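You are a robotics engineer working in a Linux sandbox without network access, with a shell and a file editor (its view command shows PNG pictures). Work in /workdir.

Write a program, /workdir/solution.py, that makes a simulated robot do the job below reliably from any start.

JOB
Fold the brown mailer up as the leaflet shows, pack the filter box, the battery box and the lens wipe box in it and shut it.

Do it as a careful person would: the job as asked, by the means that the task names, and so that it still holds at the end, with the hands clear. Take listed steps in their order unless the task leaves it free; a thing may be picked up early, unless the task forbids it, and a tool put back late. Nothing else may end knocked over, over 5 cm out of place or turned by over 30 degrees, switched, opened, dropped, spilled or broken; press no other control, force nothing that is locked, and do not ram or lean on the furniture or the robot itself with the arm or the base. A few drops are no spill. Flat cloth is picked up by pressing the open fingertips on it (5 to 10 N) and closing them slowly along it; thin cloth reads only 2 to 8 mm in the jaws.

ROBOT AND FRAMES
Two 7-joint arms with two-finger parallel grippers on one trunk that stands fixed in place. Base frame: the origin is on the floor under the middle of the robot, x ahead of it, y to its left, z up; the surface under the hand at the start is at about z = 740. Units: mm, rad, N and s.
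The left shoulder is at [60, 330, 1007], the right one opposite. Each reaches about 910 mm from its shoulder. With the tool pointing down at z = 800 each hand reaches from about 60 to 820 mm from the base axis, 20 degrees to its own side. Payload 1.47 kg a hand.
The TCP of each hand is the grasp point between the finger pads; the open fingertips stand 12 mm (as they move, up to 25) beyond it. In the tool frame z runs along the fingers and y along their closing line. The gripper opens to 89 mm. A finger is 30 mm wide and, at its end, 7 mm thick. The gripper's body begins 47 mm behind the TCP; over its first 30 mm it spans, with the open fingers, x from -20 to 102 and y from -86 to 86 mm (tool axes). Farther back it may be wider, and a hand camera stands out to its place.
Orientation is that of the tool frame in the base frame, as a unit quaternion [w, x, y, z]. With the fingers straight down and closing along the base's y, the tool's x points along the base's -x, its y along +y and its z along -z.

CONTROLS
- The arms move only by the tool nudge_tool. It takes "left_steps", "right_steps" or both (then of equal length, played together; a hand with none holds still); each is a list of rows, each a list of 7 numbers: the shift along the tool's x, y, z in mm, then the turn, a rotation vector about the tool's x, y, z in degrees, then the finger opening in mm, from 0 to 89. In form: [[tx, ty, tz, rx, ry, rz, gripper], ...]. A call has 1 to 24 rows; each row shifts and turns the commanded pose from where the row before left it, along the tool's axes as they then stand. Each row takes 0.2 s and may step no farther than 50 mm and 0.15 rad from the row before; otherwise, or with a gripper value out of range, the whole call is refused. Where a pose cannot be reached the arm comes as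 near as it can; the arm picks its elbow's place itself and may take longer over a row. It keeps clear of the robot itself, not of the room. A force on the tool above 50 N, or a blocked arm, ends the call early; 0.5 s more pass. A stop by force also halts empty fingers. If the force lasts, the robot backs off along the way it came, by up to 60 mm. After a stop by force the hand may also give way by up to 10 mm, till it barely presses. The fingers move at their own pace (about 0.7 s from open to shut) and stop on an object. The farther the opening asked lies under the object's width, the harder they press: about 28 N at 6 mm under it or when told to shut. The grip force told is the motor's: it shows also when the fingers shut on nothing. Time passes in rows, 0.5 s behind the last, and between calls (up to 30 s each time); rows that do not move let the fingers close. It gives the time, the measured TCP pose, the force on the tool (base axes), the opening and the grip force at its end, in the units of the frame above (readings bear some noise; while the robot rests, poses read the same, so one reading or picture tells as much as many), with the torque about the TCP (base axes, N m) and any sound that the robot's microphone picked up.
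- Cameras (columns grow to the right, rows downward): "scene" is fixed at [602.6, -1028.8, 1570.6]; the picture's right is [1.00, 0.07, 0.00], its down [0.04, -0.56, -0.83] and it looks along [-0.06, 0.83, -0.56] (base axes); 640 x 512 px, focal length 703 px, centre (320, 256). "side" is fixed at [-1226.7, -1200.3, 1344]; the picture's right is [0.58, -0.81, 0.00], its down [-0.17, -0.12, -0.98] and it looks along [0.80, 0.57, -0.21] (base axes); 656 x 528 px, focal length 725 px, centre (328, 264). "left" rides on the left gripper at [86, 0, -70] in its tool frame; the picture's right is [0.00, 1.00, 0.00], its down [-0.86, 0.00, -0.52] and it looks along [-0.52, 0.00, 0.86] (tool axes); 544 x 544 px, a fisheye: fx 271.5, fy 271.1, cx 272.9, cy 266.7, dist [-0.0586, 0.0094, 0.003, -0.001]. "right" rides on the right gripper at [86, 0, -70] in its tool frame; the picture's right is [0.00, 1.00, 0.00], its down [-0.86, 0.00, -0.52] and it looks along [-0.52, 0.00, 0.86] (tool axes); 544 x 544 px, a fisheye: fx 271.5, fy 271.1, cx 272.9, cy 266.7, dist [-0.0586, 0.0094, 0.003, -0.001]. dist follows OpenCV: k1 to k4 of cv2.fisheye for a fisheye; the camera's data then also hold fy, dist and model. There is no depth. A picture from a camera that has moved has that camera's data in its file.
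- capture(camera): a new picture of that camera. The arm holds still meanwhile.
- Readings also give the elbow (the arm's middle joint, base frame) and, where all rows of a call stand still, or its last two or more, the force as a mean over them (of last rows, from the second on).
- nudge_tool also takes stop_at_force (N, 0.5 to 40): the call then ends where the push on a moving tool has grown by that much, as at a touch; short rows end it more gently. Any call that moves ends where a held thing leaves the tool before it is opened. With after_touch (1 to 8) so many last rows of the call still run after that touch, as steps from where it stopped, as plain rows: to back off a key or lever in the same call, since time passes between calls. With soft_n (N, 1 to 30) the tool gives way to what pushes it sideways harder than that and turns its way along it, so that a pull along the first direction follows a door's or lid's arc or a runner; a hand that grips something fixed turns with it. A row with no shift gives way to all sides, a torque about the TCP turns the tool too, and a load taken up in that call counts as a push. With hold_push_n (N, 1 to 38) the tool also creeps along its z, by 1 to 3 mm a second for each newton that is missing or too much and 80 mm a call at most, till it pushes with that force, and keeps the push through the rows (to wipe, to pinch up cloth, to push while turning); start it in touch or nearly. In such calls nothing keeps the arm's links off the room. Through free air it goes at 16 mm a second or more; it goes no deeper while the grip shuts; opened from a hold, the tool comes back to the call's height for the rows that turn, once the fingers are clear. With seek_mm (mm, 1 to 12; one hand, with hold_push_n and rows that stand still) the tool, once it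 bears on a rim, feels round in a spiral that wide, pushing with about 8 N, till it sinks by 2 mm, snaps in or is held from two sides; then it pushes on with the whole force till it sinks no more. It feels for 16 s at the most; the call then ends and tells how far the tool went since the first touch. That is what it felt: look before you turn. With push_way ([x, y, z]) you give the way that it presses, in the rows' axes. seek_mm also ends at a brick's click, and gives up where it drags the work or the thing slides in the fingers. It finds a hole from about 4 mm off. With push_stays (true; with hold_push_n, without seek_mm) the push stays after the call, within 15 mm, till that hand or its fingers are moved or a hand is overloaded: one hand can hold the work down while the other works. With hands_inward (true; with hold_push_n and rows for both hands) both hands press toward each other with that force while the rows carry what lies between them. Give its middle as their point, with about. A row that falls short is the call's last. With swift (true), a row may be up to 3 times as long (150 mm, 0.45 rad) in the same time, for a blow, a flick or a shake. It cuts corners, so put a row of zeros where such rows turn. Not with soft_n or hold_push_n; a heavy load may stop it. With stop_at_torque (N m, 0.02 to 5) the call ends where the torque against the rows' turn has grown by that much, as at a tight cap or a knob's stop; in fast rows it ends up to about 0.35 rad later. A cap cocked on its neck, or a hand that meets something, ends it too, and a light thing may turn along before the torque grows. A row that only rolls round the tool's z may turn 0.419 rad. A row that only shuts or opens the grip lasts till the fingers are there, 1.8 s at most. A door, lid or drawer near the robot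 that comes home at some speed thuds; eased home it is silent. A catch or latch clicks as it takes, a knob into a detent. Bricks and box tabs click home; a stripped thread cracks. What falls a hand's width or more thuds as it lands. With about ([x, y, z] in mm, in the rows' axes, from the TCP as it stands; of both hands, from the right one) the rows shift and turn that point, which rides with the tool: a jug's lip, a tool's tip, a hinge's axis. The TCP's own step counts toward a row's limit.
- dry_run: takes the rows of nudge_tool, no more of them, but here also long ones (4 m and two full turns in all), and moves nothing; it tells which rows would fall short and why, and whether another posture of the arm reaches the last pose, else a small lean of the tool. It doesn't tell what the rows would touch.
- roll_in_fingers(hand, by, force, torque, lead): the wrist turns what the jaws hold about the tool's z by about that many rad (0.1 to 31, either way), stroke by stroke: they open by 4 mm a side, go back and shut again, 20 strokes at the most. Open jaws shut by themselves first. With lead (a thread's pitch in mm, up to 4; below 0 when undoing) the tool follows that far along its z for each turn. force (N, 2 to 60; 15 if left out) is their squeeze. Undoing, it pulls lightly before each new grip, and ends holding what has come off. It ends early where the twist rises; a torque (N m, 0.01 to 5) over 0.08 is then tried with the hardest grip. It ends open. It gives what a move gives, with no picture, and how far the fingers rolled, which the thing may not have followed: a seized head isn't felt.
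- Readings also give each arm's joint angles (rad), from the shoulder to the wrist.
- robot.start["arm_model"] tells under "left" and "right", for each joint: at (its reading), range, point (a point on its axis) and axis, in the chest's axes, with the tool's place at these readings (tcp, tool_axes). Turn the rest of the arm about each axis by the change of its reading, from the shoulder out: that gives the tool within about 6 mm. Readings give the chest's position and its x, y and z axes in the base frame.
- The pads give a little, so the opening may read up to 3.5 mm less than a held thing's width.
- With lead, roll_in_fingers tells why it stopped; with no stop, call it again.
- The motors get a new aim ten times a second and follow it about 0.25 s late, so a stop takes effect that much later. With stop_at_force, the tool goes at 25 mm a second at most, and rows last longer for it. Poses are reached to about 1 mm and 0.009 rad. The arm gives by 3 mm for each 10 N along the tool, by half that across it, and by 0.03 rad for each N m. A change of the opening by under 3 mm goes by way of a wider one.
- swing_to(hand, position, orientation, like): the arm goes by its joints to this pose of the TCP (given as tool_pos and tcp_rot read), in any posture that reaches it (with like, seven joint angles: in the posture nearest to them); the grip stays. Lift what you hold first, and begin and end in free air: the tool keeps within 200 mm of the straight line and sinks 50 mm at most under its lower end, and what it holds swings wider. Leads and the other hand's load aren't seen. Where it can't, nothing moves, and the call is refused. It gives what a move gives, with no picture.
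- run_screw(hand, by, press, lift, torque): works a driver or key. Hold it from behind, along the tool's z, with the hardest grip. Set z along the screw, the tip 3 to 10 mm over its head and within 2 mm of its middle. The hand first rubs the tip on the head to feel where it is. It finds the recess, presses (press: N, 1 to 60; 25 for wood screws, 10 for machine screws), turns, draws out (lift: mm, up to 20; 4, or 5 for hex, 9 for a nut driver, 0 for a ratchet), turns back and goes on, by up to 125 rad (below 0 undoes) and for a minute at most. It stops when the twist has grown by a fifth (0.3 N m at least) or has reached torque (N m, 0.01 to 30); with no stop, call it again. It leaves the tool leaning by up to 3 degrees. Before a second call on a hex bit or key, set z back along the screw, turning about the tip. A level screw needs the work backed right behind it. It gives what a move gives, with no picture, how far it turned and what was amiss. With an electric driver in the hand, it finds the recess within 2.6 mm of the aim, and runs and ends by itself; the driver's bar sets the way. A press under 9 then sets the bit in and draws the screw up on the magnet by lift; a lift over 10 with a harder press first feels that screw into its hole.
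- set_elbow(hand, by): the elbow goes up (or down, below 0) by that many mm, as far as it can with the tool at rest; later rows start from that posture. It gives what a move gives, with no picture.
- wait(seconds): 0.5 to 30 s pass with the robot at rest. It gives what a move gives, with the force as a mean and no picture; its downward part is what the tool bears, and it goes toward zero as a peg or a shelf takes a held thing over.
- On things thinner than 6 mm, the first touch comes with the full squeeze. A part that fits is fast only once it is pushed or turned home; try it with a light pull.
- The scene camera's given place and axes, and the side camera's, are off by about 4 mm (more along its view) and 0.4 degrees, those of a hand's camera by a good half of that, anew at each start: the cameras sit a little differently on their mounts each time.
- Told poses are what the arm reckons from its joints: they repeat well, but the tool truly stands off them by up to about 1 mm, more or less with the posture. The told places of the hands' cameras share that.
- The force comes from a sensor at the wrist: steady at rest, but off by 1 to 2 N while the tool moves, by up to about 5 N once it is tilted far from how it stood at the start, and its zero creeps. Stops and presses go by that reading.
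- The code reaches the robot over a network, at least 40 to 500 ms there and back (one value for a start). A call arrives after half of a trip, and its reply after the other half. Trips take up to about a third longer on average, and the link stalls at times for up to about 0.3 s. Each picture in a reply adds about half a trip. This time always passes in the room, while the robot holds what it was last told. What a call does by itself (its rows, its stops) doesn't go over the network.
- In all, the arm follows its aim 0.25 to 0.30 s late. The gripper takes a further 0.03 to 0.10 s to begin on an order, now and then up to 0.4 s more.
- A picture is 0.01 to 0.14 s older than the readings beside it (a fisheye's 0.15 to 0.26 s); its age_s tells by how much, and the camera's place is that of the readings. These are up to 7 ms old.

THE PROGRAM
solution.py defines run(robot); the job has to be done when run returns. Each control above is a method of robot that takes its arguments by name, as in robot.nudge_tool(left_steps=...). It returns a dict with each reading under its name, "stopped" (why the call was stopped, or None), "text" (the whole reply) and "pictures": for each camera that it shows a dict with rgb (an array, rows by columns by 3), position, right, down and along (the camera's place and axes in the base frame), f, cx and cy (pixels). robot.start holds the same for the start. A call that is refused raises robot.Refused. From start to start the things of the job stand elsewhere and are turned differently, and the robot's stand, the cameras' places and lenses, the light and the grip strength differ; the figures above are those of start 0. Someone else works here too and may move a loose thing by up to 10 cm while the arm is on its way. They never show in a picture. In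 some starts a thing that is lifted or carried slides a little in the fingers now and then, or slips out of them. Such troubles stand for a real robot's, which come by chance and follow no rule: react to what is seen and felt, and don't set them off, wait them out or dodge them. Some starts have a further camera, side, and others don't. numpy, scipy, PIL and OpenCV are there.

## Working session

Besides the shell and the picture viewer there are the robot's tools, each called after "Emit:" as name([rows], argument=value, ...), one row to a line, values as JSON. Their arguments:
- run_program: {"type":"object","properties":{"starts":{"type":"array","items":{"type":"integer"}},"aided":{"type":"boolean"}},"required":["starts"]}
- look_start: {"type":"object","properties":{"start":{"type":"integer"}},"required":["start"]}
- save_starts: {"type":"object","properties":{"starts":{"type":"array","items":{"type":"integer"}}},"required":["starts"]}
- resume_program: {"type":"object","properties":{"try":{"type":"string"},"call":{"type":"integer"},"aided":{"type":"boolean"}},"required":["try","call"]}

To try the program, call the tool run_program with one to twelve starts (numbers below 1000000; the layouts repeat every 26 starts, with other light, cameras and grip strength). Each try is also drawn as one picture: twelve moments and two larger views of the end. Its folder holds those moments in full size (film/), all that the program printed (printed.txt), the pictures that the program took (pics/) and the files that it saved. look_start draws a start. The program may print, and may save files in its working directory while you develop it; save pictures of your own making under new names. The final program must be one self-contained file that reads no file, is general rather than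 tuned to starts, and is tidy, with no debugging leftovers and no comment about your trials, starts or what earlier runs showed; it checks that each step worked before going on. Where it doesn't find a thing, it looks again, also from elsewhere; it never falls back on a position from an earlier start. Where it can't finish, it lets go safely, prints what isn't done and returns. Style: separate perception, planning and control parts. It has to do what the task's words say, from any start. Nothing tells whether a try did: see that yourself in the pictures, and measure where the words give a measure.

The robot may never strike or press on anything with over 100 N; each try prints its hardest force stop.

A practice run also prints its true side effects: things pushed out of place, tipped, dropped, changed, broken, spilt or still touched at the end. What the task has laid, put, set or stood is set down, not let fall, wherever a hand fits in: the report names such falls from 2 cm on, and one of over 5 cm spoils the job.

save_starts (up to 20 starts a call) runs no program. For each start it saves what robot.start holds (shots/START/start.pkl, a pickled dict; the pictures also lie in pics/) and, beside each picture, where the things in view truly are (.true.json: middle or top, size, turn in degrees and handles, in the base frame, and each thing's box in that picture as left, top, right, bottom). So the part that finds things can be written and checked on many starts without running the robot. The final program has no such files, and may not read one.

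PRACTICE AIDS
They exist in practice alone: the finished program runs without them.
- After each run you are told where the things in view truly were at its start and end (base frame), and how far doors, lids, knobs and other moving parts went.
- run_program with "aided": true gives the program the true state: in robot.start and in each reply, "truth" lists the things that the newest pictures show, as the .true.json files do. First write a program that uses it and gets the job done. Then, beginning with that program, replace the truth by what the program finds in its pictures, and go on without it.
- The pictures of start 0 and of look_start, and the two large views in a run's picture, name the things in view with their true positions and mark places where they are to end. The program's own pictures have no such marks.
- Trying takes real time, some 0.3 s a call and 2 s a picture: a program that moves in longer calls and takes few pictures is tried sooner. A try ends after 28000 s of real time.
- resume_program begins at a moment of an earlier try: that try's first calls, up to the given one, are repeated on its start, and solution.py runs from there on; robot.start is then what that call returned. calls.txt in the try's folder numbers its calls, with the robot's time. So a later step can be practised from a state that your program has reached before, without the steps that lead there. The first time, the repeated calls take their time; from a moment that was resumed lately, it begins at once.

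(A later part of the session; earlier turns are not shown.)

```bash
cd /workdir; cat src/c_see.py
```

```text
# ---------------------------------------------------------------------------
# Perception
# ---------------------------------------------------------------------------

MAILER = "mailer"
# Weights of red, green and blue that bring a thing out against the table.
TINTS = {MAILER: (1.0, 0.0, -1.0), "lens wipe box": (1.0, -1.0, 0.0),
         "battery box": (-1.0, 0.0, 1.0), "filter box": (-1.0, 1.0, 0.0)}
CAMERA_PLAY = vec(2.5, 2.5, 4.0, 0.25, 0.25, 0.25)
GRAIN = 4.0
LEFT_LIMIT = 420.0


class Area(namedtuple("Area", "x0 x1 y0 y1")):
    """A level rectangle; its maps have a row for each x and a column for each y."""

    def points(self, z=TABLE_TOP, step=GRAIN):
        x, y = np.meshgrid(np.arange(self.x0, self.x1, step), np.arange(self.y0, self.y1, step), indexing="ij")
        return np.dstack([x, y, np.full(x.shape, z)])

    def look_up(self, image, points):
        cells = np.round((points[..., :2] - (self.x0, self.y0)) / GRAIN).astype(int)
        cells = np.clip(cells, 0, np.array(image.shape) - 1)
        return image[cells[..., 0], cells[..., 1]]

    def drawn(self, outlines):
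        """A map that is 1 inside these polygons."""
        image = np.zeros(self.points().shape[:2], np.float32)
        for outline in outlines:
            cells = (np.asarray(outline)[:, 1::-1] - (self.y0, self.x0)) / GRAIN
            cv2.fillPoly(image, [np.round(16 * cells).astype(np.int32)], 1.0, shift=4)
        return image


TABLE = Area(120.0, 1080.0, -720.0, 720.0)


class Lens:
    """Where a hand camera stands and how it draws."""

    def __init__(self, picture):
        self.place = np.array(picture["position"], float)
        self.axes = np.array([picture["right"], picture["down"], picture["along"]], float)
        self.focal = vec(picture["f"], picture.get("fy", picture["f"]))
        self.centre = vec(picture["cx"], picture["cy"])
        self.bend = [*picture["dist"][::-1], 1.0] if picture.get("model") == "fisheye" else None

    def project(self, points, error):
        """Pixels of points, for a camera that sits askew by error (a shift in mm, a turn in degrees)."""
        seen = (points - self.place) @ self.axes.T
        seen = seen + error[:3] + np.cross(np.radians(error[3:]), seen)
        off_axis = np.hypot(seen[..., 0], seen[..., 1]) + 1e-9
        angle = np.minimum(np.arctan2(off_axis, seen[..., 2]), 1.5)
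        radius = np.tan(angle) if self.bend is None else angle * np.polyval(self.bend, angle ** 2)
        return self.centre + self.focal * seen[..., :2] * (radius / off_axis)[..., None]


def sample(image, pixels):
    pixels = np.asarray(pixels, np.float32)
    return cv2.remap(image, pixels[..., 0], pixels[..., 1], cv2.INTER_LINEAR)


class View:
    """A picture from a hand with open fingers, its colours given as multiples of the table's."""

    def __init__(self, picture, error):
        self.lens, self.error = Lens(picture), error
        rgb = np.asarray(picture["rgb"], np.float32) + 2.0
        pixels = np.dstack(np.indices(rgb.shape[:2])[::-1])
        across, down = np.moveaxis((pixels - self.lens.centre) / self.lens.focal, 2, 0)
        fingers = (down > 0.14) & (np.abs(across) > 0.27) | (down > 0.5)
        self.clear = ((np.hypot(across, down) < 1.02) & ~fingers).astype(np.float32)
        spots = self.project(Area(200, 950, -560, 460).points(step=10))
        colours = sample(rgb, spots)[sample(self.clear, spots) > 0.99]
        self.rgb = rgb / np.median(colours[colours[:, 2] >= np.percentile(colours[:, 2], 65)], axis=0)

    def project(self, points):
        return self.lens.project(points, self.error)

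    def past(self, parts):
        """The view without what these parts hide."""
        view = copy.copy(self)
        view.clear = self.clear * (1 - cv2.dilate(silhouette(self, parts), np.ones((3, 3), np.uint8)))
        return view

    def tint(self, thing):
        return cv2.GaussianBlur(self.rgb @ np.float32(TINTS[thing]), (0, 0), 0.7)

    def mask(self, thing):
        """The pixels that have a thing's colour."""
        rgb = cv2.GaussianBlur(self.rgb, (0, 0), 0.9)
        red, green, blue = np.moveaxis(np.log(rgb), 2, 0)
        found = {MAILER: (red - blue > 0.25) & (green - blue > 0.4 * (red - blue)) & (red > green),
                 "lens wipe box": (red - green > 0.45) & (green - blue < 0.3 * (red - blue)),
                 "battery box": (blue - red > 0.4) & (blue > green),
                 "filter box": (green - red > 0.25) & (green > blue)}[thing]
        return (found & (rgb.max(axis=2) > 0.2)).astype(np.float32)


def top_view(views, layer, z=TABLE_TOP):
    """A layer of the views laid on a level plane, and where any of them sees that plane."""
    points, total, weight = TABLE.points(z), 0.0, 0.0
    for view in views:
        pixels = view.project(points)
        nearness = (300 / np.linalg.norm(points - view.lens.place, axis=2)) ** 6 * (sample(view.clear, pixels) > 0.99)
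        total, weight = total + nearness * sample(layer(view), pixels), weight + nearness
    return (total / (weight + 1e-12)).astype(np.float32), weight > 0


class Prism:
    """A flat part: its faces, and points along its edges with the ways that those run."""

    def __init__(self, outline, height, spacing):
        def line(a, b):
            return np.linspace(a, b, max(2, round(np.linalg.norm(b - a) / spacing) + 1))
        corners = [vec(*corner, 0) for corner in outline]
        low = [line(a, b) for a, b in zip(corners, corners[1:] + corners[:1])]
        high = [edge + height * Z for edge in low]
        posts = [line(corner, corner + height * Z) for corner in corners] if height > spacing else []
        self.faces = [np.vstack(low), np.vstack(high)] + [np.vstack([a, b[::-1]]) for a, b in zip(low, high)]
        self.points = np.vstack([(edge[1:] + edge[:-1]) / 2 for edge in low + high + posts])
        self.ways = np.vstack([[unit(edge[1] - edge[0])] * (len(edge) - 1) for edge in low + high + posts])


PANEL_PRISMS = {name: Prism(panel[3], CARD, 6.0) for name, panel in PANELS.items()}


def rectangle(width, length):
    return [(-width / 2, -length / 2), (width / 2, -length / 2), (width / 2, length / 2), (-width / 2, length / 2)]


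def mailer_parts(frame, folds):
    return [(prism, frame @ panel_pose(name, folds)) for name, prism in PANEL_PRISMS.items()]


def silhouette(view, parts, zoom=1):
    """An image that is 1 where a view would show these parts (prism, pose)."""
    image = np.zeros(zoom * np.array(view.clear.shape), np.float32)
    for prism, place in parts:
        pixels = (view.project(carry(place, np.vstack(prism.faces))) + 0.5) * zoom - 0.5
        for face in np.split(np.round(16 * pixels).astype(np.int32), np.cumsum([len(f) for f in prism.faces[:-1]])):
            cv2.fillPoly(image, [face], 1.0, shift=4)
    return image


Edges = namedtuple("Edges", "part point normal found sought")


def find_edges(view, tint, parts, reach):
    """Looks across the parts' outline, this many pixels either way, for where their tint ends."""
    zoom = 3
    cover = silhouette(view, parts, zoom)
    part = np.concatenate([[i] * len(prism.points) for i, (prism, _) in enumerate(parts)])
    point = np.vstack([prism.points for prism, _ in parts])
    pixels = view.project(np.vstack([carry(place, prism.points) for prism, place in parts]))
    along = view.project(np.vstack([carry(place, prism.points + prism.ways) for prism, place in parts])) - pixels
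    along /= np.linalg.norm(along, axis=1, keepdims=True) + 1e-9
    normal = along[:, ::-1] * (1, -1)

    def across(offsets):
        return pixels[:, None] + normal[:, None] * np.asarray(offsets)[:, None]

    def covered(offsets):
        return sample(cover, (across(offsets) + 0.5) * zoom - 0.5)
    normal *= np.where(covered([1.5]) > covered([-1.5]), -1.0, 1.0)
    offsets = np.arange(-reach - 2.5, reach + 2.6, 0.5)
    outline = (covered([0.6, 2, 4]).max(axis=1) < 0.5) & (covered([-1.5, -3]).min(axis=1) > 0.5)
    outline &= sample(view.clear, across(offsets[[0, -1]])).min(axis=1) > 0.99
    profile = sum(sample(tint, across(offsets) + k * along[:, None]) for k in (-1.5, 0, 1.5)) / 3
    fall = profile[:, :-4] - profile[:, 4:]
    best = 3 + np.argmax(fall[:, 3:-3], axis=1)
    near = np.maximum(np.take_along_axis(fall, best[:, None] + np.arange(-3, 4), axis=1), 1e-6) ** 2
    offset = offsets[best + 2] + 0.5 * (near @ np.arange(-3, 4)) / near.sum(axis=1)
    inside, outside = np.take_along_axis(profile, best[:, None] + (-2, 6), axis=1).T
    good = outline & (inside - outside > 0.06) & (outside < 0.55 * inside)
    return Edges(part[good], point[good], normal[good], (pixels + normal * offset[:, None])[good], int(outline.sum()))


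Fit = namedtuple("Fit", "values share count")


def fit_outline(views, thing, build, guess, spread, reaches=(18, 11, 6, 4, 4), calibrate=False):
    """Adjusts the values that build(values) makes a thing's parts of, until its outline meets the pictures.

    The outline is sought within each of the reaches in turn. With calibrate, the errors of the views' cameras
    are adjusted as well. The fit's share tells how much of the outline was then found in its place."""
    errors = list({id(view.error): view.error for view in views}.values()) if calibrate else []
    prior = np.concatenate([guess, [0.0], *[np.zeros(6)] * len(errors)])
    spreads = np.concatenate([spread, [0.5], *[CAMERA_PLAY] * len(errors)])
    state = np.concatenate([guess, [0.0], *errors])
    tints, count = [view.tint(thing) for view in views], len(guess)

    def misses(state, found):
        for k, error in enumerate(errors):
            error[:] = state[count + 1 + 6 * k:][:6]
        places = np.array([place for _, place in build(state[:count])])
        gaps = []
        for view, edges in zip(views, found):
            points = np.einsum("nij,nj->ni", places[edges.part, :3, :3], edges.point) + places[edges.part, :3, 3]
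            gaps.append(np.sum((view.project(points) - edges.found) * edges.normal, axis=1) + state[count])
        return np.concatenate(gaps)
    for reach in reaches:
        parts = build(state[:count])
        scales = [view.lens.focal[0] / np.linalg.norm(parts[0][1][:3, 3] - view.lens.place) for view in views]
        found = [find_edges(view, tint, parts, max(2, round(reach * scale)))
                 for view, tint, scale in zip(views, tints, scales)]
        for _ in range(4):
            gaps = misses(state, found)
            slopes = np.column_stack([(misses(state + 0.01 * k, found) - gaps) / 0.01 for k in np.eye(len(state))])
            trust = 1 / (1 + (gaps / max(0.5, 0.25 * reach * max(scales))) ** 2)
            state = state - np.linalg.solve(slopes.T @ (trust[:, None] * slopes) + np.diag(spreads ** -2.0),
                                            slopes.T @ (trust * gaps) + (state - prior) / spreads ** 2)
    met = int(np.sum(np.abs(misses(state, found)) < 1.5))
    return Fit(state[:count], met / max(1, sum(edges.sought for edges in found)), met)


def on_table(x, y, yaw):
    return flat_pose(x, y, yaw, TABLE_TOP)


def fit_mailer(views, frame, folds, loose=(), **options):
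    """The mailer's frame and folds near the given ones, and the fit. Only the loose creases are measured."""
    def read(values):
        return on_table(*values[:3]), {**folds, **dict(zip(loose, values[3:]))}
    guess = [*frame[:2, 3], yaw_of(frame), *(folds.get(name, 0.0) for name in loose)]
    fit = fit_outline(views, MAILER, lambda values: mailer_parts(*read(values)), guess,
                      [30, 30, 15] + [8] * len(loose), **options)
    return (*read(fit.values), fit)


def mismatch(views, masks, parts):
    return sum(float(np.sum(view.clear * np.abs(silhouette(view, parts) - mask))) for view, mask in zip(views, masks))


def shift_search(views, masks, frame, folds):
    """The frame near this one in which the mailer best covers what is brown."""
    points = np.vstack([carry(place, prism.points[::7]) for prism, place in mailer_parts(np.eye(4), folds)])
    frames = [frame @ flat_pose(x, y, turn, 0) for x in range(-135, 136, 15) for y in range(-135, 136, 15)
              for turn in range(-32, 33, 8)]
    placed = np.array([carry(m, points) for m in frames])
    scores = sum(sample(view.clear * (2 * mask - 1), view.project(placed)).sum(axis=1)
                 for view, mask in zip(views, masks))
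    likely = [frames[i] for i in np.argsort(-scores)[:30]]
    return min(likely, key=lambda m: mismatch(views, masks, mailer_parts(m, folds)))


def measure_mailer(views, frame, before, expected):
    """The mailer's frame and folds after a step that was to bring some creases to the expected angles. Or None."""
    masks = [view.mask(MAILER) for view in views]
    for moved in (False, True):
        folds = {**before, **expected}
        guess = shift_search(views, masks, frame, folds) if moved else frame
        guess, folds, fit = fit_mailer(views, guess, folds, list(folds))
        for name in expected:
            unbent = before.get(name, 0.0)
            options = [{**folds, name: angle} for angle in (folds[name], (folds[name] + unbent) / 2, unbent)]
            costs = [mismatch(views, masks, mailer_parts(guess, option)) for option in options]
            if min(costs) < costs[0] - 120:
                guess, folds, fit = fit_mailer(views, guess, options[int(np.argmin(costs))], list(folds))
        if fit.share > 0.8 and fit.count > 100:
            return guess, folds
    return None


def find_blank(views):
    """The frame of the flat blank, or None. Fitting its outline also tells how the cameras sit."""
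    brown, seen = top_view(views, lambda view: view.mask(MAILER))
    patch, best = Area(-328, 329, -328, 329), (-math.inf,)
    for turn in range(0, 360, 4):
        inside = patch.drawn([carry(on_table(0, 0, turn), prism.faces[0]) for prism in PANEL_PRISMS.values()])
        pattern = 2 * inside - cv2.dilate(inside, np.ones((7, 7), np.uint8))
        score = cv2.filter2D((2 * brown - 1) * seen, -1, pattern, borderType=cv2.BORDER_CONSTANT)
        row, column = np.unravel_index(np.argmax(score), score.shape)
        best = max(best, (float(score[row, column]), TABLE.x0 + GRAIN * row, TABLE.y0 + GRAIN * column, turn))
    frame, _, fit = fit_mailer(views, on_table(*best[1:]), {}, calibrate=True)
    return frame if fit.share > 0.6 and fit.count > 150 else None


Lying = namedtuple("Lying", "frame size share")


def in_full_view(view, parts):
    shape = silhouette(view, parts) > 0
    return shape.any() and view.clear[shape].mean() > 0.97


def colour_patch(views, name, z):
    """The points of a level plane where the largest patch of an item's colour shows, or None."""
    colour, _ = top_view(views, lambda view: view.mask(name), z)
    amount = cv2.boxFilter(colour, -1, (19, 19), normalize=False) * GRAIN ** 2
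    points = TABLE.points()[..., :2]
    densest = points[amount >= 0.95 * amount.max()].mean(axis=0)
    spots = points[(colour > 0.4) & (np.linalg.norm(points - densest, axis=2) < 62)]
    return spots if amount.max() >= 300 and len(spots) >= 10 else None


def find_item(views, name, floor=TABLE_TOP, wholly=True):
    """How an item lies on a level at that height, or None. It may lie on any of its faces."""
    flat, best = ITEMS[name], None
    spots = colour_patch(views, name, floor + 0.7 * flat.height)
    if spots is None:
        return None
    middle, _, turn = cv2.minAreaRect(np.float32(spots))
    for size in (flat, Item(flat.height, flat.length, flat.width), Item(flat.height, flat.width, flat.length)):
        prism = Prism(rectangle(size.width, size.length), size.height, 3.0)

        def build(values):
            return [(prism, flat_pose(*values, floor))]
        for more in (0, 90, 45, 135):
            fit = fit_outline(views, name, build, [*middle, turn + more], [30, 30, 30], (14, 9, 5, 3, 2))
            share = fit.share - 0.15 * (size != flat)
            if best is None or share > best.share:
                if not wholly or any(in_full_view(view, build(fit.values)) for view in views):
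                    best = Lying(flat_pose(*fit.values, floor), size, share)
            if more and best and best.share > 0.7:
                return best
    return best if best and best.share > 0.5 else None


Room = namedtuple("Room", "edge within leaflet")


def distances(mask):
    """How far each cell of a map is from the nearest one that is set."""
    return GRAIN * cv2.distanceTransform((mask < 0.5).astype(np.uint8), cv2.DIST_L2, 5)


def straight_edges(colour, usable):
    """The rows of a map along which its colour changes from one row to the next."""
    change = np.linalg.norm(np.roll(colour, 1, axis=0) - np.roll(colour, -1, axis=0), axis=2)
    line = vec(*(np.median(row[use]) if use.sum() > 35 else 0.0 for row, use in zip(change, usable)))
    return np.flatnonzero((line > 0.1) & (line >= np.roll(line, 1)) & (line >= np.roll(line, -1)))


def find_room(views, blank):
    """The table's front edge, and maps of how far a place is within the table and from the leaflet. Or None."""
    (red, seen), (green, _), (blue, _) = (top_view(views, lambda view: np.log(view.rgb[..., k])) for k in range(3))
    colour = cv2.GaussianBlur(np.dstack([green, 3 * (red - blue), 3 * (red - green)]), (0, 0), 1.0)
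    x, y, _ = np.moveaxis(TABLE.points(), 2, 0)
    from_blank = distances(TABLE.drawn([carry(blank, prism.faces[0]) for prism in PANEL_PRISMS.values()]))
    usable = (from_blank > 16) & (distances(~seen) > 12)
    fronts = x[straight_edges(colour, usable & (y > -450) & (y < 300) & (x < 560)), 0]
    if not len(fronts):
        return None
    edge = float(fronts.max())
    ends = y[0, straight_edges(colour.transpose(1, 0, 2), (usable & (x > edge + 20) & (y < -440)).T)]
    brown = top_view(views, lambda view: view.mask(MAILER))[0] * ((from_blank > 12) & (x > edge + 300) & (y > -150))
    drawings = cv2.morphologyEx((brown > 0.5).astype(np.uint8), cv2.MORPH_OPEN, np.ones((3, 3), np.uint8)) > 0
    leaflet = np.zeros(seen.shape, np.float32)
    if drawings.any():
        spots = np.column_stack([x[drawings], y[drawings]])
        with_all_behind = np.vstack([spots, spots + (400, 0), spots + (0, 400)])
        leaflet = TABLE.drawn([cv2.convexHull(np.float32(with_all_behind))[:, 0]])
    table = seen & (x > edge) & (y > ends.max(initial=TABLE.y0)) & (y < LEFT_LIMIT)
    return Room(edge, distances(~table), np.minimum(distances(leaflet), 1000.0) - 30.0)
```

```bash
cd /workdir; cat src/f_job.py
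```

```text
# ---------------------------------------------------------------------------
# The job
# ---------------------------------------------------------------------------

# Where the hands stand to look over the table: x, the y between them, how far out, and whether they look outward.
STATIONS = ((520, 0, 260, True), (520, 0, 120, False), (600, -40, 380, True), (400, 0, 200, True))


class Job:
    """The steps of the job, and what has been seen of the mailer (its frame and folds) and of the items."""

    def __init__(self, robot):
        self.body = Body(robot)
        self.errors = {hand: np.zeros(6) for hand in HANDS}
        self.shoulders = np.array([self.body.arms[hand].points[0, :2] for hand in HANDS])
        self.room = None
        self.frame = None
        self.folds = {}
        self.items = {}
        self.inside = {}
        self.lid_gap = math.inf

    # Looking

    def view(self, hand):
        return View(self.body.picture(hand), self.errors[hand])

    def views(self, x, middle, out, outward):
        self.body.stand_both({hand: lookout(hand, x, middle, out, outward) for hand in HANDS})
        self.body.open_wide(HANDS)
        return [self.view(hand) for hand in HANDS]

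    def survey(self):
        """Finds the flat blank, the items and what bounds the table, and learns how the cameras sit."""
        views = self.views(*STATIONS[0])
        for station in STATIONS[1:]:
            views += self.views(*station)
            frame = find_blank(views)
            room = None if frame is None else find_room(views, frame)
            items = {name: find_item(views, name) for name in ITEMS}
            if room and all(items.values()):
                self.frame, self.room, self.items = frame, room, items
                self.note("survey", room.edge, *self.errors.values())
                return
        missing = [name for name in ITEMS if not items[name]]
        raise Trouble(f"the {missing[0] if missing else 'mailer'} was not found")

    def look(self, expected=None):
        """Measures the mailer anew; expected names the creases that should have new angles by now."""
        for back, out in ((100, 125), (40, 200), (150, 150)):
            views = self.views(self.frame[0, 3] - back, self.frame[1, 3], out, False)
            found = measure_mailer(views, self.frame, self.folds, expected or {})
            if found:
                self.frame, self.folds = found
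                self.note("look")
                return views
        raise Trouble("the mailer does not look as it should")

    def look_inside(self, name):
        """Measures where the packed items and this one lie in the mailer's frame. Returns this one's place, or None."""
        views = self.look()
        walls = dict(zip(PANELS, mailer_parts(self.frame, self.folds)))
        views = [view.past([walls["front"]] + [walls[panel] for panel in roll_folds(hand, 0, 0, 0)])
                 for hand, view in zip(HANDS, views)]
        places = {}
        for sought in {name, *self.inside}:
            item = (find_item(views, sought, TABLE_TOP + CARD, wholly=False)
                    or find_item(views, sought, TABLE_TOP + CARD + 20, wholly=False))
            spots = item.frame[None, :2, 3] if item else colour_patch(views, sought, TABLE_TOP + 30)
            if spots is not None:
                x, y, _ = carry(inverse(self.frame), vec(*spots.mean(axis=0), TABLE_TOP))
                places[sought] = x, y
                self.note("inside", sought, x, y, item.share * 100 if item else "blob", item.size.height if item else "")
                if abs(x) < FLOOR_X - 10 and abs(y) < FLOOR_Y - 8:
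                    self.items[sought], self.inside[sought] = item or self.items[sought], (x, y)
        return places.get(name)

    def find(self, name):
        """Looks for an item all over the table."""
        views = []
        for station in STATIONS:
            views += self.views(*station)
            self.items[name] = find_item(views, name)
            if self.items[name]:
                return
        raise Trouble(f"the {name} was not found")

    # Moving about

    def placed(self, path):
        return [(self.frame @ m, opening) for m, opening in path]

    def go(self, hand, path, **options):
        self.body.go(hand, self.placed(path), **options)

    def where(self, hand):
        return inverse(self.frame) @ self.body.aim[hand]

    def felt(self, hand):
        return self.frame[:3, :3].T @ self.body.force(hand)

    def low(self, hand):
        return self.body.aim[hand][2, 3] < TABLE_TOP + CRUISE - 30

    def posture(self, hand, tools):
        arm = self.body.arms[hand]
        return best_posture(arm, self.body.joints(hand), [overhead(arm, tools[0])] + tools)

    def enter(self, hand, tools, opening):
        """Brings a hand over the first of these poses, in a posture that suits them all."""
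        joints, cost = self.posture(hand, tools)
        self.note("enter", hand, cost)
        if cost > BEARABLE:
            raise Trouble(f"the {hand} arm does not reach its work")
        self.body.swing(hand, overhead(self.body.arms[hand], tools[0]), joints)
        self.body.opening[hand] = opening

    def come(self, hand, path):
        """Like enter, for a path on the mailer; the other hand makes way if it has nothing to do."""
        if not self.low(OTHER[hand]):
            self.park(OTHER[hand])
        self.enter(hand, [self.frame @ m for m, _ in path], path[0][1])

    def rise(self, hand, distance=60.0):
        self.body.unpress(hand)
        away = drawn_back(self.body.aim[hand], distance)
        self.body.go(hand, [(away, None), (overhead(self.body.arms[hand], away), None)])

    def park(self, hand):
        if SIDE[hand] * (self.frame[1, 3] - self.body.aim[hand][1, 3]) < 290:
            self.body.stand(hand, lookout(hand, 340, min(self.frame[1, 3], 20.0), 320, True))

    def back_off(self):
        """Lets go of everything and takes both hands up. The light mailer is held down until the last."""
        body = self.body
        for hand in sorted(HANDS, key=lambda hand: hand in body.pressed):
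            body.aim[hand] = body.pose(hand)
            body.pressed.pop(hand, None)
            if self.low(hand):
                if body.holding(hand):
                    body.touch(hand, shifted(body.aim[hand], (TABLE_TOP - body.aim[hand][2, 3]) * Z), step=5.0)
                if body.width(hand) > 1.5:
                    body.grip(hand, body.width(hand) + 16)
                self.rise(hand, 80)

    def attempt(self, step, *arguments):
        """Tries a step. Tells whether it went through; if not, the hands are taken clear."""
        try:
            step(*arguments)
            return True
        except Trouble as trouble:
            print(f"Trying again: {trouble}.")
            self.back_off()
            return False

    # Clearing the way and sliding the blank into place

    def arrange(self):
        """Gets the blank to where both hands can fold it, with the items out of its way."""
        self.survey()
        goal = work_place(self.room, self.items)
        for _ in range(12):
            place = place_of(self.frame)
            there = np.linalg.norm((place - goal)[:2]) < 8 and abs(wrap(place[2] - goal[2])) < 2.5
            route = place[None] if there else slide_route(self.room, self.shoulders, place, goal, self.items)
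            needed = needed_space(route)
            blocking = [name for name in ITEMS if self.hindering(name, needed)]
            self.note("arrange", goal, len(route), *blocking)
            for name in sorted(blocking, key=lambda name: -nearest(needed, self.items[name])):
                if self.hindering(name, needed):
                    self.attempt(self.put_aside, name, needed)
            if there and not blocking:
                return
            if not blocking:
                self.attempt(self.slide, *first_stretch(self.room, self.shoulders, route))
            self.survey()
        raise Trouble("the blank could not be slid to where it can be folded")

    def others(self, name):
        return [item for other, item in self.items.items() if other != name]

    def hindering(self, name, needed):
        item = self.items[name]
        return (nearest(needed, item) < 10
                or any(nearest(other.frame[:2, 3], item) < 55 for other in self.others(name)))

    def slide(self, cage, route):
        """Slides the blank along a route between a finger of each hand."""
        body = self.body
        if len(route) < 2:
            raise Trouble("the hands cannot get at the blank")
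        corners = sorted(cage, key=lambda corner: -carry(on_table(*route[0]), corner)[1])
        paths = {}
        for hand, corner in zip(HANDS, corners):
            def cost(camera):
                tools = [m for m, _ in caging_path(corner, camera, route, 0.0)]
                return self.posture(hand, tools)[1] + crowding(self.room, tools, OPEN)
            camera = min((Y, -Y), key=cost)
            paths[hand] = caging_path(corner, camera, route, 0.0)
            self.come(hand, [(inverse(self.frame) @ m, opening) for m, opening in paths[hand]])
            body.go(hand, [(shifted(paths[hand][0][0], height * Z), 0.0) for height in (120, 32)])
            body.touch(hand, shifted(paths[hand][0][0], -5 * Z))
            height = body.aim[hand][2, 3] - paths[hand][0][0][2, 3]
            self.note("cage", hand, height)
            paths[hand] = caging_path(corner, camera, route, height - 0.5)
            if height > 6:
                break
        else:
            body.together({hand: paths[hand][:2] for hand in HANDS}, step=3)
            self.note("caged", *[body.force(hand) for hand in HANDS])
            body.together({hand: paths[hand][2:-1] for hand in HANDS}, step=12, turn=4)
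            self.note("slid", *[body.force(hand) for hand in HANDS])
            body.together({hand: paths[hand][-1:] for hand in HANDS}, step=3)
        for hand in paths:
            self.rise(hand)

    # Handling the items

    def hand_for(self, name):
        return "left" if self.items[name].frame[1, 3] > self.frame[1, 3] else "right"

    def best_grip(self, name, grips, route):
        """Of the sides from which an item can be taken and these grips: the cost, the item so turned, the grip."""
        item, options = self.items[name], []
        blocks = [item_block(other) for other in self.others(name)] + (mailer_blocks(self.frame) if self.folds else [])
        for way in ways_round(item):
            for grip in grips:
                tools = [m @ item_grasp(item.size, grip) for m in route(way)]
                nearby = [drawn_back(tools[0], 150)] + tools[:5]
                cost = (self.posture(self.hand_for(name), tools)[1] + 0.002 * apart(tools[0], tools[-1])[1]
                        + crowding(self.room, nearby, min(OPEN, span(item.size, grip) + 26), blocks))
                options.append((cost, way, grip))
        return min(options, key=lambda option: option[0])

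    def pick(self, name, grips, route):
        """Grips an item. Returns the hand and the tool's poses along the route from there on."""
        body, hand, item = self.body, self.hand_for(name), self.items[name]
        _, way, grip = self.best_grip(name, grips, route)
        grasp, width = item_grasp(item.size, grip), span(item.size, grip)
        self.park(OTHER[hand])
        self.enter(hand, [m @ grasp for m in route(way)], OPEN)
        for _ in range(4):
            body.go(hand, [(drawn_back(way @ grasp, 70), OPEN)])
            seen = find_item([self.view(hand)], name)
            if seen is None:
                raise Trouble(f"the {name} is not where it was")
            self.items[name] = seen
            planned, way = way, min(ways_round(seen), key=lambda m: apart(m, way)[1])
            distance, angle = apart(planned, way)
            self.note("hover", name, distance, angle, seen.share * 100)
            if distance > 40 or angle > 20 or seen.size != item.size:
                raise Trouble(f"the {name} has moved")
            if distance > 12:
                continue
            body.go(hand, [(drawn_back(way @ grasp, 60), width + 26)])
            if not body.touch(hand, way @ grasp, 4.0, 5.0) or body.aim[hand][2, 3] < (way @ grasp)[2, 3] + 2:
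                body.grip(hand, width - 6)
                self.note("gripped", body.width(hand))
                if abs(body.width(hand) - width) < 4:
                    return hand, [m @ grasp for m in route(way)[1:]]
            body.grip(hand, width + 26)
        raise Trouble(f"the {name} could not be gripped")

    def transfer(self, name, grips, route):
        """Carries an item along a route and sets it down by feel, for it may have slid in the fingers."""
        body = self.body
        hand, tools = self.pick(name, grips, route)
        width, above = body.width(hand), min(48.0, tools[-2][2, 3] - tools[-1][2, 3])
        body.go(hand, [(m, None) for m in tools[:-1]] + [(shifted(tools[-1], above * Z), None)], step=25)
        if abs(body.width(hand) - width) > 4:
            raise Trouble(f"the {name} slipped out")
        if not body.touch(hand, shifted(tools[-1], 26 * Z), 8.0, 5.0):
            body.touch(hand, shifted(tools[-1], -3 * Z), step=4.0)
        self.note("set down", body.aim[hand][:3, 3] - tools[-1][:3, 3], body.width(hand))
        body.grip(hand, width + 9)
        body.go(hand, [(shifted(body.aim[hand], 45 * Z), None)], step=15)
        return hand

    def place_clear_of(self, name, needed):
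        shoulder = self.shoulders[HANDS.index(self.hand_for(name))]
        place = spare_place(self.room, shoulder, needed, self.items[name], self.others(name))
        if place is None:
            raise Trouble(f"there is no other place for the {name}")
        return place

    def shift(self, name, grips, place, yaw):
        self.rise(self.transfer(name, grips, lambda way: aside_path(way, place, yaw)))
        self.items[name] = self.items[name]._replace(frame=on_table(*place, yaw))

    def move_to(self, name, place):
        """Moves an item to a place on the table, turned so that its hand takes it up again easily.

        One that lies far off or hemmed in is first brought into the open, by whichever grip gets at it."""
        yaw = -90 - 40 * SIDE[self.hand_for(name)]
        if self.best_grip(name, PLAIN_GRIPS, lambda way: aside_path(way, place, yaw))[0] > EASY:
            open_place = self.place_clear_of(name, needed_space(place_of(self.frame)[None]))
            self.shift(name, ALL_GRIPS, open_place, yaw_of(self.items[name].frame))
        self.shift(name, PLAIN_GRIPS, place, yaw)

    def put_aside(self, name, needed):
        """Moves an item to the nearest place that is clear of the needed points."""
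        self.move_to(name, self.place_clear_of(name, needed))

    def put_in(self, name, slot):
        """Sets an item down in the mailer and, if its slot says so, pushes it to the side."""
        def route(way):
            return carrying_path(self.frame, slot, way)
< truncated lines 308-360 >
...):
        """Gets an item into the mailer. If it comes to lie against a side wall, the mailer makes room for a while."""
        home = self.frame
        for _ in range(8):
            self.attempt(self.put_in, name, slot)
            place = self.look_inside(name)
            if name in self.inside:
                break
            if place and abs(place[0]) < 175 and abs(place[1]) < 130:
                self.attempt(self.drag, -math.copysign(70.0, place[0]))
                self.look()
            self.find(name)
        else:
            raise Trouble(f"the {name} could not be packed")
        way_home = place_of(inverse(self.frame) @ home)[0]
        if abs(way_home) > 30:
            self.attempt(self.drag, way_home)
            self.look_inside(name)

    def pack(self, name):
        """Gets an item into the mailer and, where the fingers have room for that, to its place there."""
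        slot = SLOTS[name]
        if slot.pushed_to is None:
            slot = slot_between(slot, [(self.items[other].size, x, y) for other, (x, y) in self.inside.items()])
        self.get_in(name, slot)
        for _ in range(3):
            x, y = self.inside[name]
            short = 0.0 if slot.pushed_to is None else (slot.pushed_to - x) * math.copysign(1.0, slot.pushed_to)
            if 3 < short < 70:
                self.attempt(self.push_on, name, x, y, short if short < 8 else 0.0)
            elif slot.pushed_to is None and y < slot.y - 4 and abs(x) < 22:
                self.attempt(self.draw_back, name, slot, x)
            else:
                break
            self.look_inside(name)

    # Folding

    def hold(self, hand, spot, force=24.0):
        """Presses the mailer on the table with the shut fingers."""
        self.come(hand, [(spot, 0.0)])
        self.go(hand, [(shifted(spot, 100 * Z), 0.0), (shifted(spot, 6 * Z), 0.0)])
        if not self.body.touch(hand, self.frame @ shifted(spot, -6 * Z)):
            raise Trouble("the mailer is not under the hand")
        self.note("touched", self.where(hand)[:3, 3] - spot[:3, 3])
        self.body.press(hand, force)
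        self.note("held", self.where(hand)[:3, 3] - spot[:3, 3], self.body.force(hand))

    def lift(self, hand, crease, camera, pin, then):
        """Raises a flat panel by its edge. The path that is to follow decides the posture."""
        def at(beyond, drop):
            tip = crease.at(crease.reach + beyond, 0) - drop * Z
            return crease.finger(tip, LIFT_LEAN, camera, LIFT_OPENING)
        self.come(hand, [at(8, 0)] + then)
        self.go(hand, [at(8, -90)])
        if self.folds.get(crease.name, 0.0) > 22:
            return
        self.go(hand, [at(8, -6)])
        free = self.felt(hand)
        self.body.touch(hand, self.frame @ at(8, 7)[0])
        drop = at(8, 0)[0][2, 3] - self.where(hand)[2, 3] + 0.7
        self.go(hand, [at(8, drop), at(-5, drop)], step=3)
        for _ in range(3):
            push = (self.felt(hand) - free) @ crease.out
            self.note("lift", drop, self.felt(hand) - free, self.felt(OTHER[hand]))
            if abs(push - pin) < 1.5:
                break
            crease.point += crease.out * (push - pin) / 2.0
            self.go(hand, [at(-5, drop)], step=3)
        path = lifting_path(crease, camera, drop)
        self.go(hand, path[:6], step=4)
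        self.note("lifting", self.felt(hand) - free)
        self.go(hand, path[6:], step=6)

    def check_card(self, hand, what):
        self.note("grasp", what, self.body.width(hand), self.felt(hand))
        if not 1.2 < self.body.width(hand) < 6.0:
            raise Trouble(f"the {hand} hand did not get hold of the {what}")

    def overbend(self, hand, there, back, seconds=5.0):
        """Holds a crease bent past its mark until it has taken the fold, and eases it back."""
        self.go(hand, there, step=10, turn=5)
        self.body.wait(seconds)
        self.note("peak", self.felt(hand))
        self.go(hand, back, step=10, turn=5)

    def raise_wall(self, wall):
        """Stands the front or the back wall up: the left hand holds it while the right one takes its ear."""
        end = END[wall]
        crease = Crease(f"right {wall} ear", along=end * (FLOOR_Y + 26))
        there, back = wall_path(wall)
        self.hold("left", wall_hold(wall))
        self.lift("right", crease, end * Y, 8.0, there)
        self.go("right", shovel_path(crease, end * Y, 60) + [ear_grasp(wall, 0, 60, LIFT_OPENING)], step=8)
        self.body.pinch("right")
        self.check_card("right", "ear")
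        self.rise("left")
        self.park("left")
        self.overbend("right", there, back, 6.0)
        self.body.grip("right", 30)
        self.rise("right")

    def hold_floor(self, hand):
        self.hold(hand, floor_hold(hand))

    def hold_ears(self, hand):
        """Draws the front and the back wall upright and presses the mailer down by this side's ears."""
        path = squaring_path(hand)
        self.come(hand, path)
        self.go(hand, path[:2])
        self.go(hand, path[2:-1], step=1.5)
        self.note("square", self.body.width(hand), self.felt(hand))
        if not self.body.touch(hand, self.frame @ path[-1][0], 4.0):
            raise Trouble("the ears are not under the hand")
        self.note("touched", self.where(hand)[:3, 3], self.felt(hand))
        self.body.press(hand, 12.0)
        self.note("held", self.where(hand)[:3, 3], self.felt(hand))

    def fold_ear(self, hand, wall):
        there, back = ear_path(hand, wall)
        self.come(hand, there)
        self.go(hand, there[:2])
        self.go(hand, there[2:], step=8)
        self.note("ear", self.felt(hand))
        self.body.wait(4)
        self.go(hand, back, step=10)
        self.rise(hand)

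    def raise_side(self, hand):
        """Lifts a side's inner wall and sets the crease of the outer wall by it."""
        crease = Crease(f"{hand} inner")
        there, back = side_path(hand)
        self.lift(hand, crease, Y, 9.0, there)
        self.go(hand, shovel_path(crease, Y, 75) + [inner_grasp(hand, 0, 67, LIFT_OPENING)], step=8)
        self.body.pinch(hand)
        self.check_card(hand, "side wall")
        self.overbend(hand, there, back, 3.0)
        self.body.grip(hand, 30)
        self.rise(hand)

    def roll_side(self, hand, ease):
        """Rolls a side wall over the ears; ease is how far the holding hand gives while the ears are caught."""
        body = self.body
        over, down = roll_path(hand, self.folds)
        self.come(hand, over + down)
        self.go(hand, over[:2])
        self.go(hand, over[2:], step=8, turn=4)
        self.note("over", self.felt(hand))
        free = body.force(hand)
        if ease:
            body.work(OTHER[hand], [(shifted(body.aim[OTHER[hand]], ease * Z), None)], step=2)
        self.note("eased", self.felt(OTHER[hand]))
        locked = False
        with contextlib.suppress(Trouble):
            body.work(hand, self.placed(down), step=4, turn=4)
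            locked = any(self.lock_roll(hand, free) for _ in range(3))
        if locked:
            body.grip(hand, 30)
        else:
            body.work(hand, self.placed(unroll_path(hand)), step=6, turn=4)
        self.rise(hand)

    def lock_roll(self, hand, free):
        """Presses a rolled wall's tabs into the floor with the palm. Tells whether they clicked."""
        body, clicks = self.body, self.body.clicks
        body.grip(hand, 0)
        self.note("pinch", body.width(hand), self.felt(hand))
        body.settle(hand)
        self.note("soft", body.width(hand), self.felt(hand), self.where(hand)[:3, 3])
        pinched, height = body.aim[hand], self.where(hand)[2, 3]
        body.grip(hand, 12)
        body.work(hand, [(shifted(pinched, (PALM_DOWN - height) * Z), None)], step=3)
        body.grip(hand, 7.8)
        body.load(hand, 39, free, TABLE_TOP + PALM_DOWN - 10)
        body.wait(3)
        self.note("pressed", body.clicks - clicks, self.felt(hand))
        body.work(hand, [(body.pose(hand), None)], step=3)
        if body.clicks == clicks:
            body.grip(hand, 12)
            body.work(hand, [(pinched, None)], step=3)
        return body.clicks > clicks

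    def fold_wings(self):
        """Both hands turn the lid's wings in and lower the lid by them."""
        body = self.body
        paths = {hand: wing_path(hand, self.folds["lid"], self.folds.get(f"{hand} wing", 0.0)) for hand in HANDS}
        for hand in HANDS:
            self.enter(hand, [self.frame @ m for m, _ in paths[hand][0] + paths[hand][1]], 44.0)
        body.together({hand: self.placed(paths[hand][0]) for hand in HANDS}, step=25)
        body.pinch(*HANDS)
        for hand in HANDS:
            self.check_card(hand, "wing")
        body.together({hand: self.placed(paths[hand][1]) for hand in HANDS}, step=6, turn=4)
        self.note("wings", *[self.felt(hand) for hand in HANDS])

    def let_go(self, hand):
        self.body.grip(hand, 24)
        self.rise(hand, 70)

    def fold_flaps(self, hand):
        """One hand keeps the lid lowered by its wing until the other has taken the tuck flap."""
        lid = self.folds["lid"]
        if lid < HANDOVER - 10:
            self.fold_wings()
            self.let_go(hand)
            lid = HANDOVER
        reach, lower, bend, back = tuck_path(hand, lid, self.folds.get("tuck", 0.0))
        self.come(hand, reach + lower + bend)
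        self.go(hand, reach, step=25)
        self.body.pinch(hand)
        self.check_card(hand, "tuck flap")
        if self.low(OTHER[hand]):
            self.let_go(OTHER[hand])
        self.hold(OTHER[hand], rim_hold(OTHER[hand]), 20.0)
        self.overbend(hand, lower, bend[:1])
        self.overbend(hand, bend[1:], back)
        self.let_go(hand)
        self.rise(OTHER[hand])

    def shut_lid(self, hand):
        """Leads the tuck flap in behind the front wall and presses the lid home."""
        path = closing_path(hand)
        self.hold(OTHER[hand], rim_hold(OTHER[hand]), 20.0)
        self.come(hand, path)
        self.go(hand, path[:1])
        self.body.work(hand, self.placed(path[1:]), step=4, turn=3)
        spot = tool_pose(vec(0, -42, RIM - 1), Z, SIDE[hand] * X)
        self.body.work(hand, self.placed([(shifted(spot, 6 * Z), 0.0)]), step=4, turn=3)
        self.body.touch(hand, self.frame @ spot, 9.0)
        self.body.wait(6)
        self.lid_gap = self.where(hand)[2, 3] - spot[2, 3]
        self.note("pressed", self.where(hand)[:3, 3] - spot[:3, 3], self.felt(hand))
        self.rise(hand)
        self.rise(OTHER[hand])

    def square_up(self):
        """Presses the front and the back wall upright again, which shutting the lid may have pushed outward."""
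        paths = {hand: clamp_path(wall) for hand, wall in zip(HANDS, END)}
        for hand in HANDS:
            self.come(hand, paths[hand])
            self.go(hand, paths[hand][:2])
        self.body.move({hand: self.placed(paths[hand][2:3]) for hand in HANDS}, step=2, stop_at_force=9)
        self.note("clamped", *[self.felt(hand) for hand in HANDS])
        self.body.together({hand: self.placed(paths[hand][3:4]) for hand in HANDS}, step=3)
        self.body.together({hand: self.placed(paths[hand][4:]) for hand in HANDS})

    def achieve(self, what, expected, least, step, *arguments):
        """Repeats a step until the creases named in least are seen to be bent that far."""
        for _ in range(3):
            self.attempt(step, *arguments)
            self.look(expected)
            if all(self.folds[name] > angle for name, angle in least.items()):
                return
        raise Trouble(f"the {what} could not be folded")

    def with_floor_held(self, step, hand, *arguments):
        self.hold_floor(OTHER[hand])
        step(hand, *arguments)
        self.rise(OTHER[hand])

    def walls(self):
        """Stands the front and the back wall up."""
        for wall in END:
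            expected = {wall: 78, f"right {wall} ear": 12, **({"lid": 0} if wall == "back" else {})}
            self.achieve(f"{wall} wall", expected, {wall: 62}, self.raise_wall, wall)

    def fold_ears(self, hand):
        for wall in END:
            self.fold_ear(hand, wall)

    def ears(self):
        """Turns the four ears in."""
        for hand in HANDS:
            names = [f"{hand} {wall} ear" for wall in END]
            self.achieve(f"{hand} ears", dict.fromkeys(names, 82), dict.fromkeys(names, 60),
                         self.with_floor_held, self.fold_ears, hand)

    def sides(self):
        """Raises both side walls; a first one that is rolled too early jams the other side's ears."""
        for hand in ("right", "left"):
            self.achieve(f"{hand} side wall", roll_folds(hand, 44, 2, 26), {f"{hand} outer": 30},
                         self.with_floor_held, self.raise_side, hand)

    def roll_first_side(self, hand):
        self.hold_ears(OTHER[hand])
        self.roll_side(hand, 7.0)
        self.rise(OTHER[hand])

    def roll_second_side(self, hand):
        self.with_floor_held(self.roll_side, hand, 0.0)

    def rolls(self):
        """Rolls both side walls over the ears until their tabs click into the floor."""
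        for hand, step in (("right", self.roll_first_side), ("left", self.roll_second_side)):
            ears = {f"{hand} {wall} ear": 90 for wall in END}
            expected = {**dict.fromkeys(END, 88), **ears, **roll_folds(hand, 90, 90, 90)}
            self.achieve(f"{hand} side wall", expected, {f"{hand} outer": 80, f"{hand} inner": 70}, step, hand)

    def packing(self):
        for name in SLOTS:
            self.pack(name)

    def closing(self):
        """Folds the wings and the tuck flap in and shuts the lid."""
        wings = {f"{hand} wing": 88 for hand in HANDS}
        self.achieve("lid's flaps", {"lid": 52, "tuck": 48, **wings}, {"lid": 36, "tuck": 30}, self.fold_flaps, "right")
        self.achieve("lid", {"lid": 90, "tuck": 90}, {"lid": 76, "tuck": 76}, self.shut_lid, "right")
        if min(self.folds[wall] for wall in END) < 87:
            self.achieve("front or the back wall", dict.fromkeys(END, 90), dict.fromkeys(END, 86), self.square_up)
        if self.lid_gap > 6:
            raise Trouble("the lid does not go all the way down")


def run(robot):
    job = Job(robot)
    steps = [("laying the blank out", job.arrange), ("raising the front and the back wall", job.walls),
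             ("turning the ears in", job.ears), ("raising the side walls", job.sides),
             ("rolling the side walls over", job.rolls), ("packing", job.packing), ("shutting the lid", job.closing)]
    for done, (_, step) in enumerate(steps):
        try:
            step()
        except Trouble as trouble:
            with contextlib.suppress(Trouble):
                job.back_off()
            print(f"Stopped because {trouble}. Not done: {', '.join(name for name, _ in steps[done:])}.")
            return
    print("The mailer is folded, packed and shut.")
```

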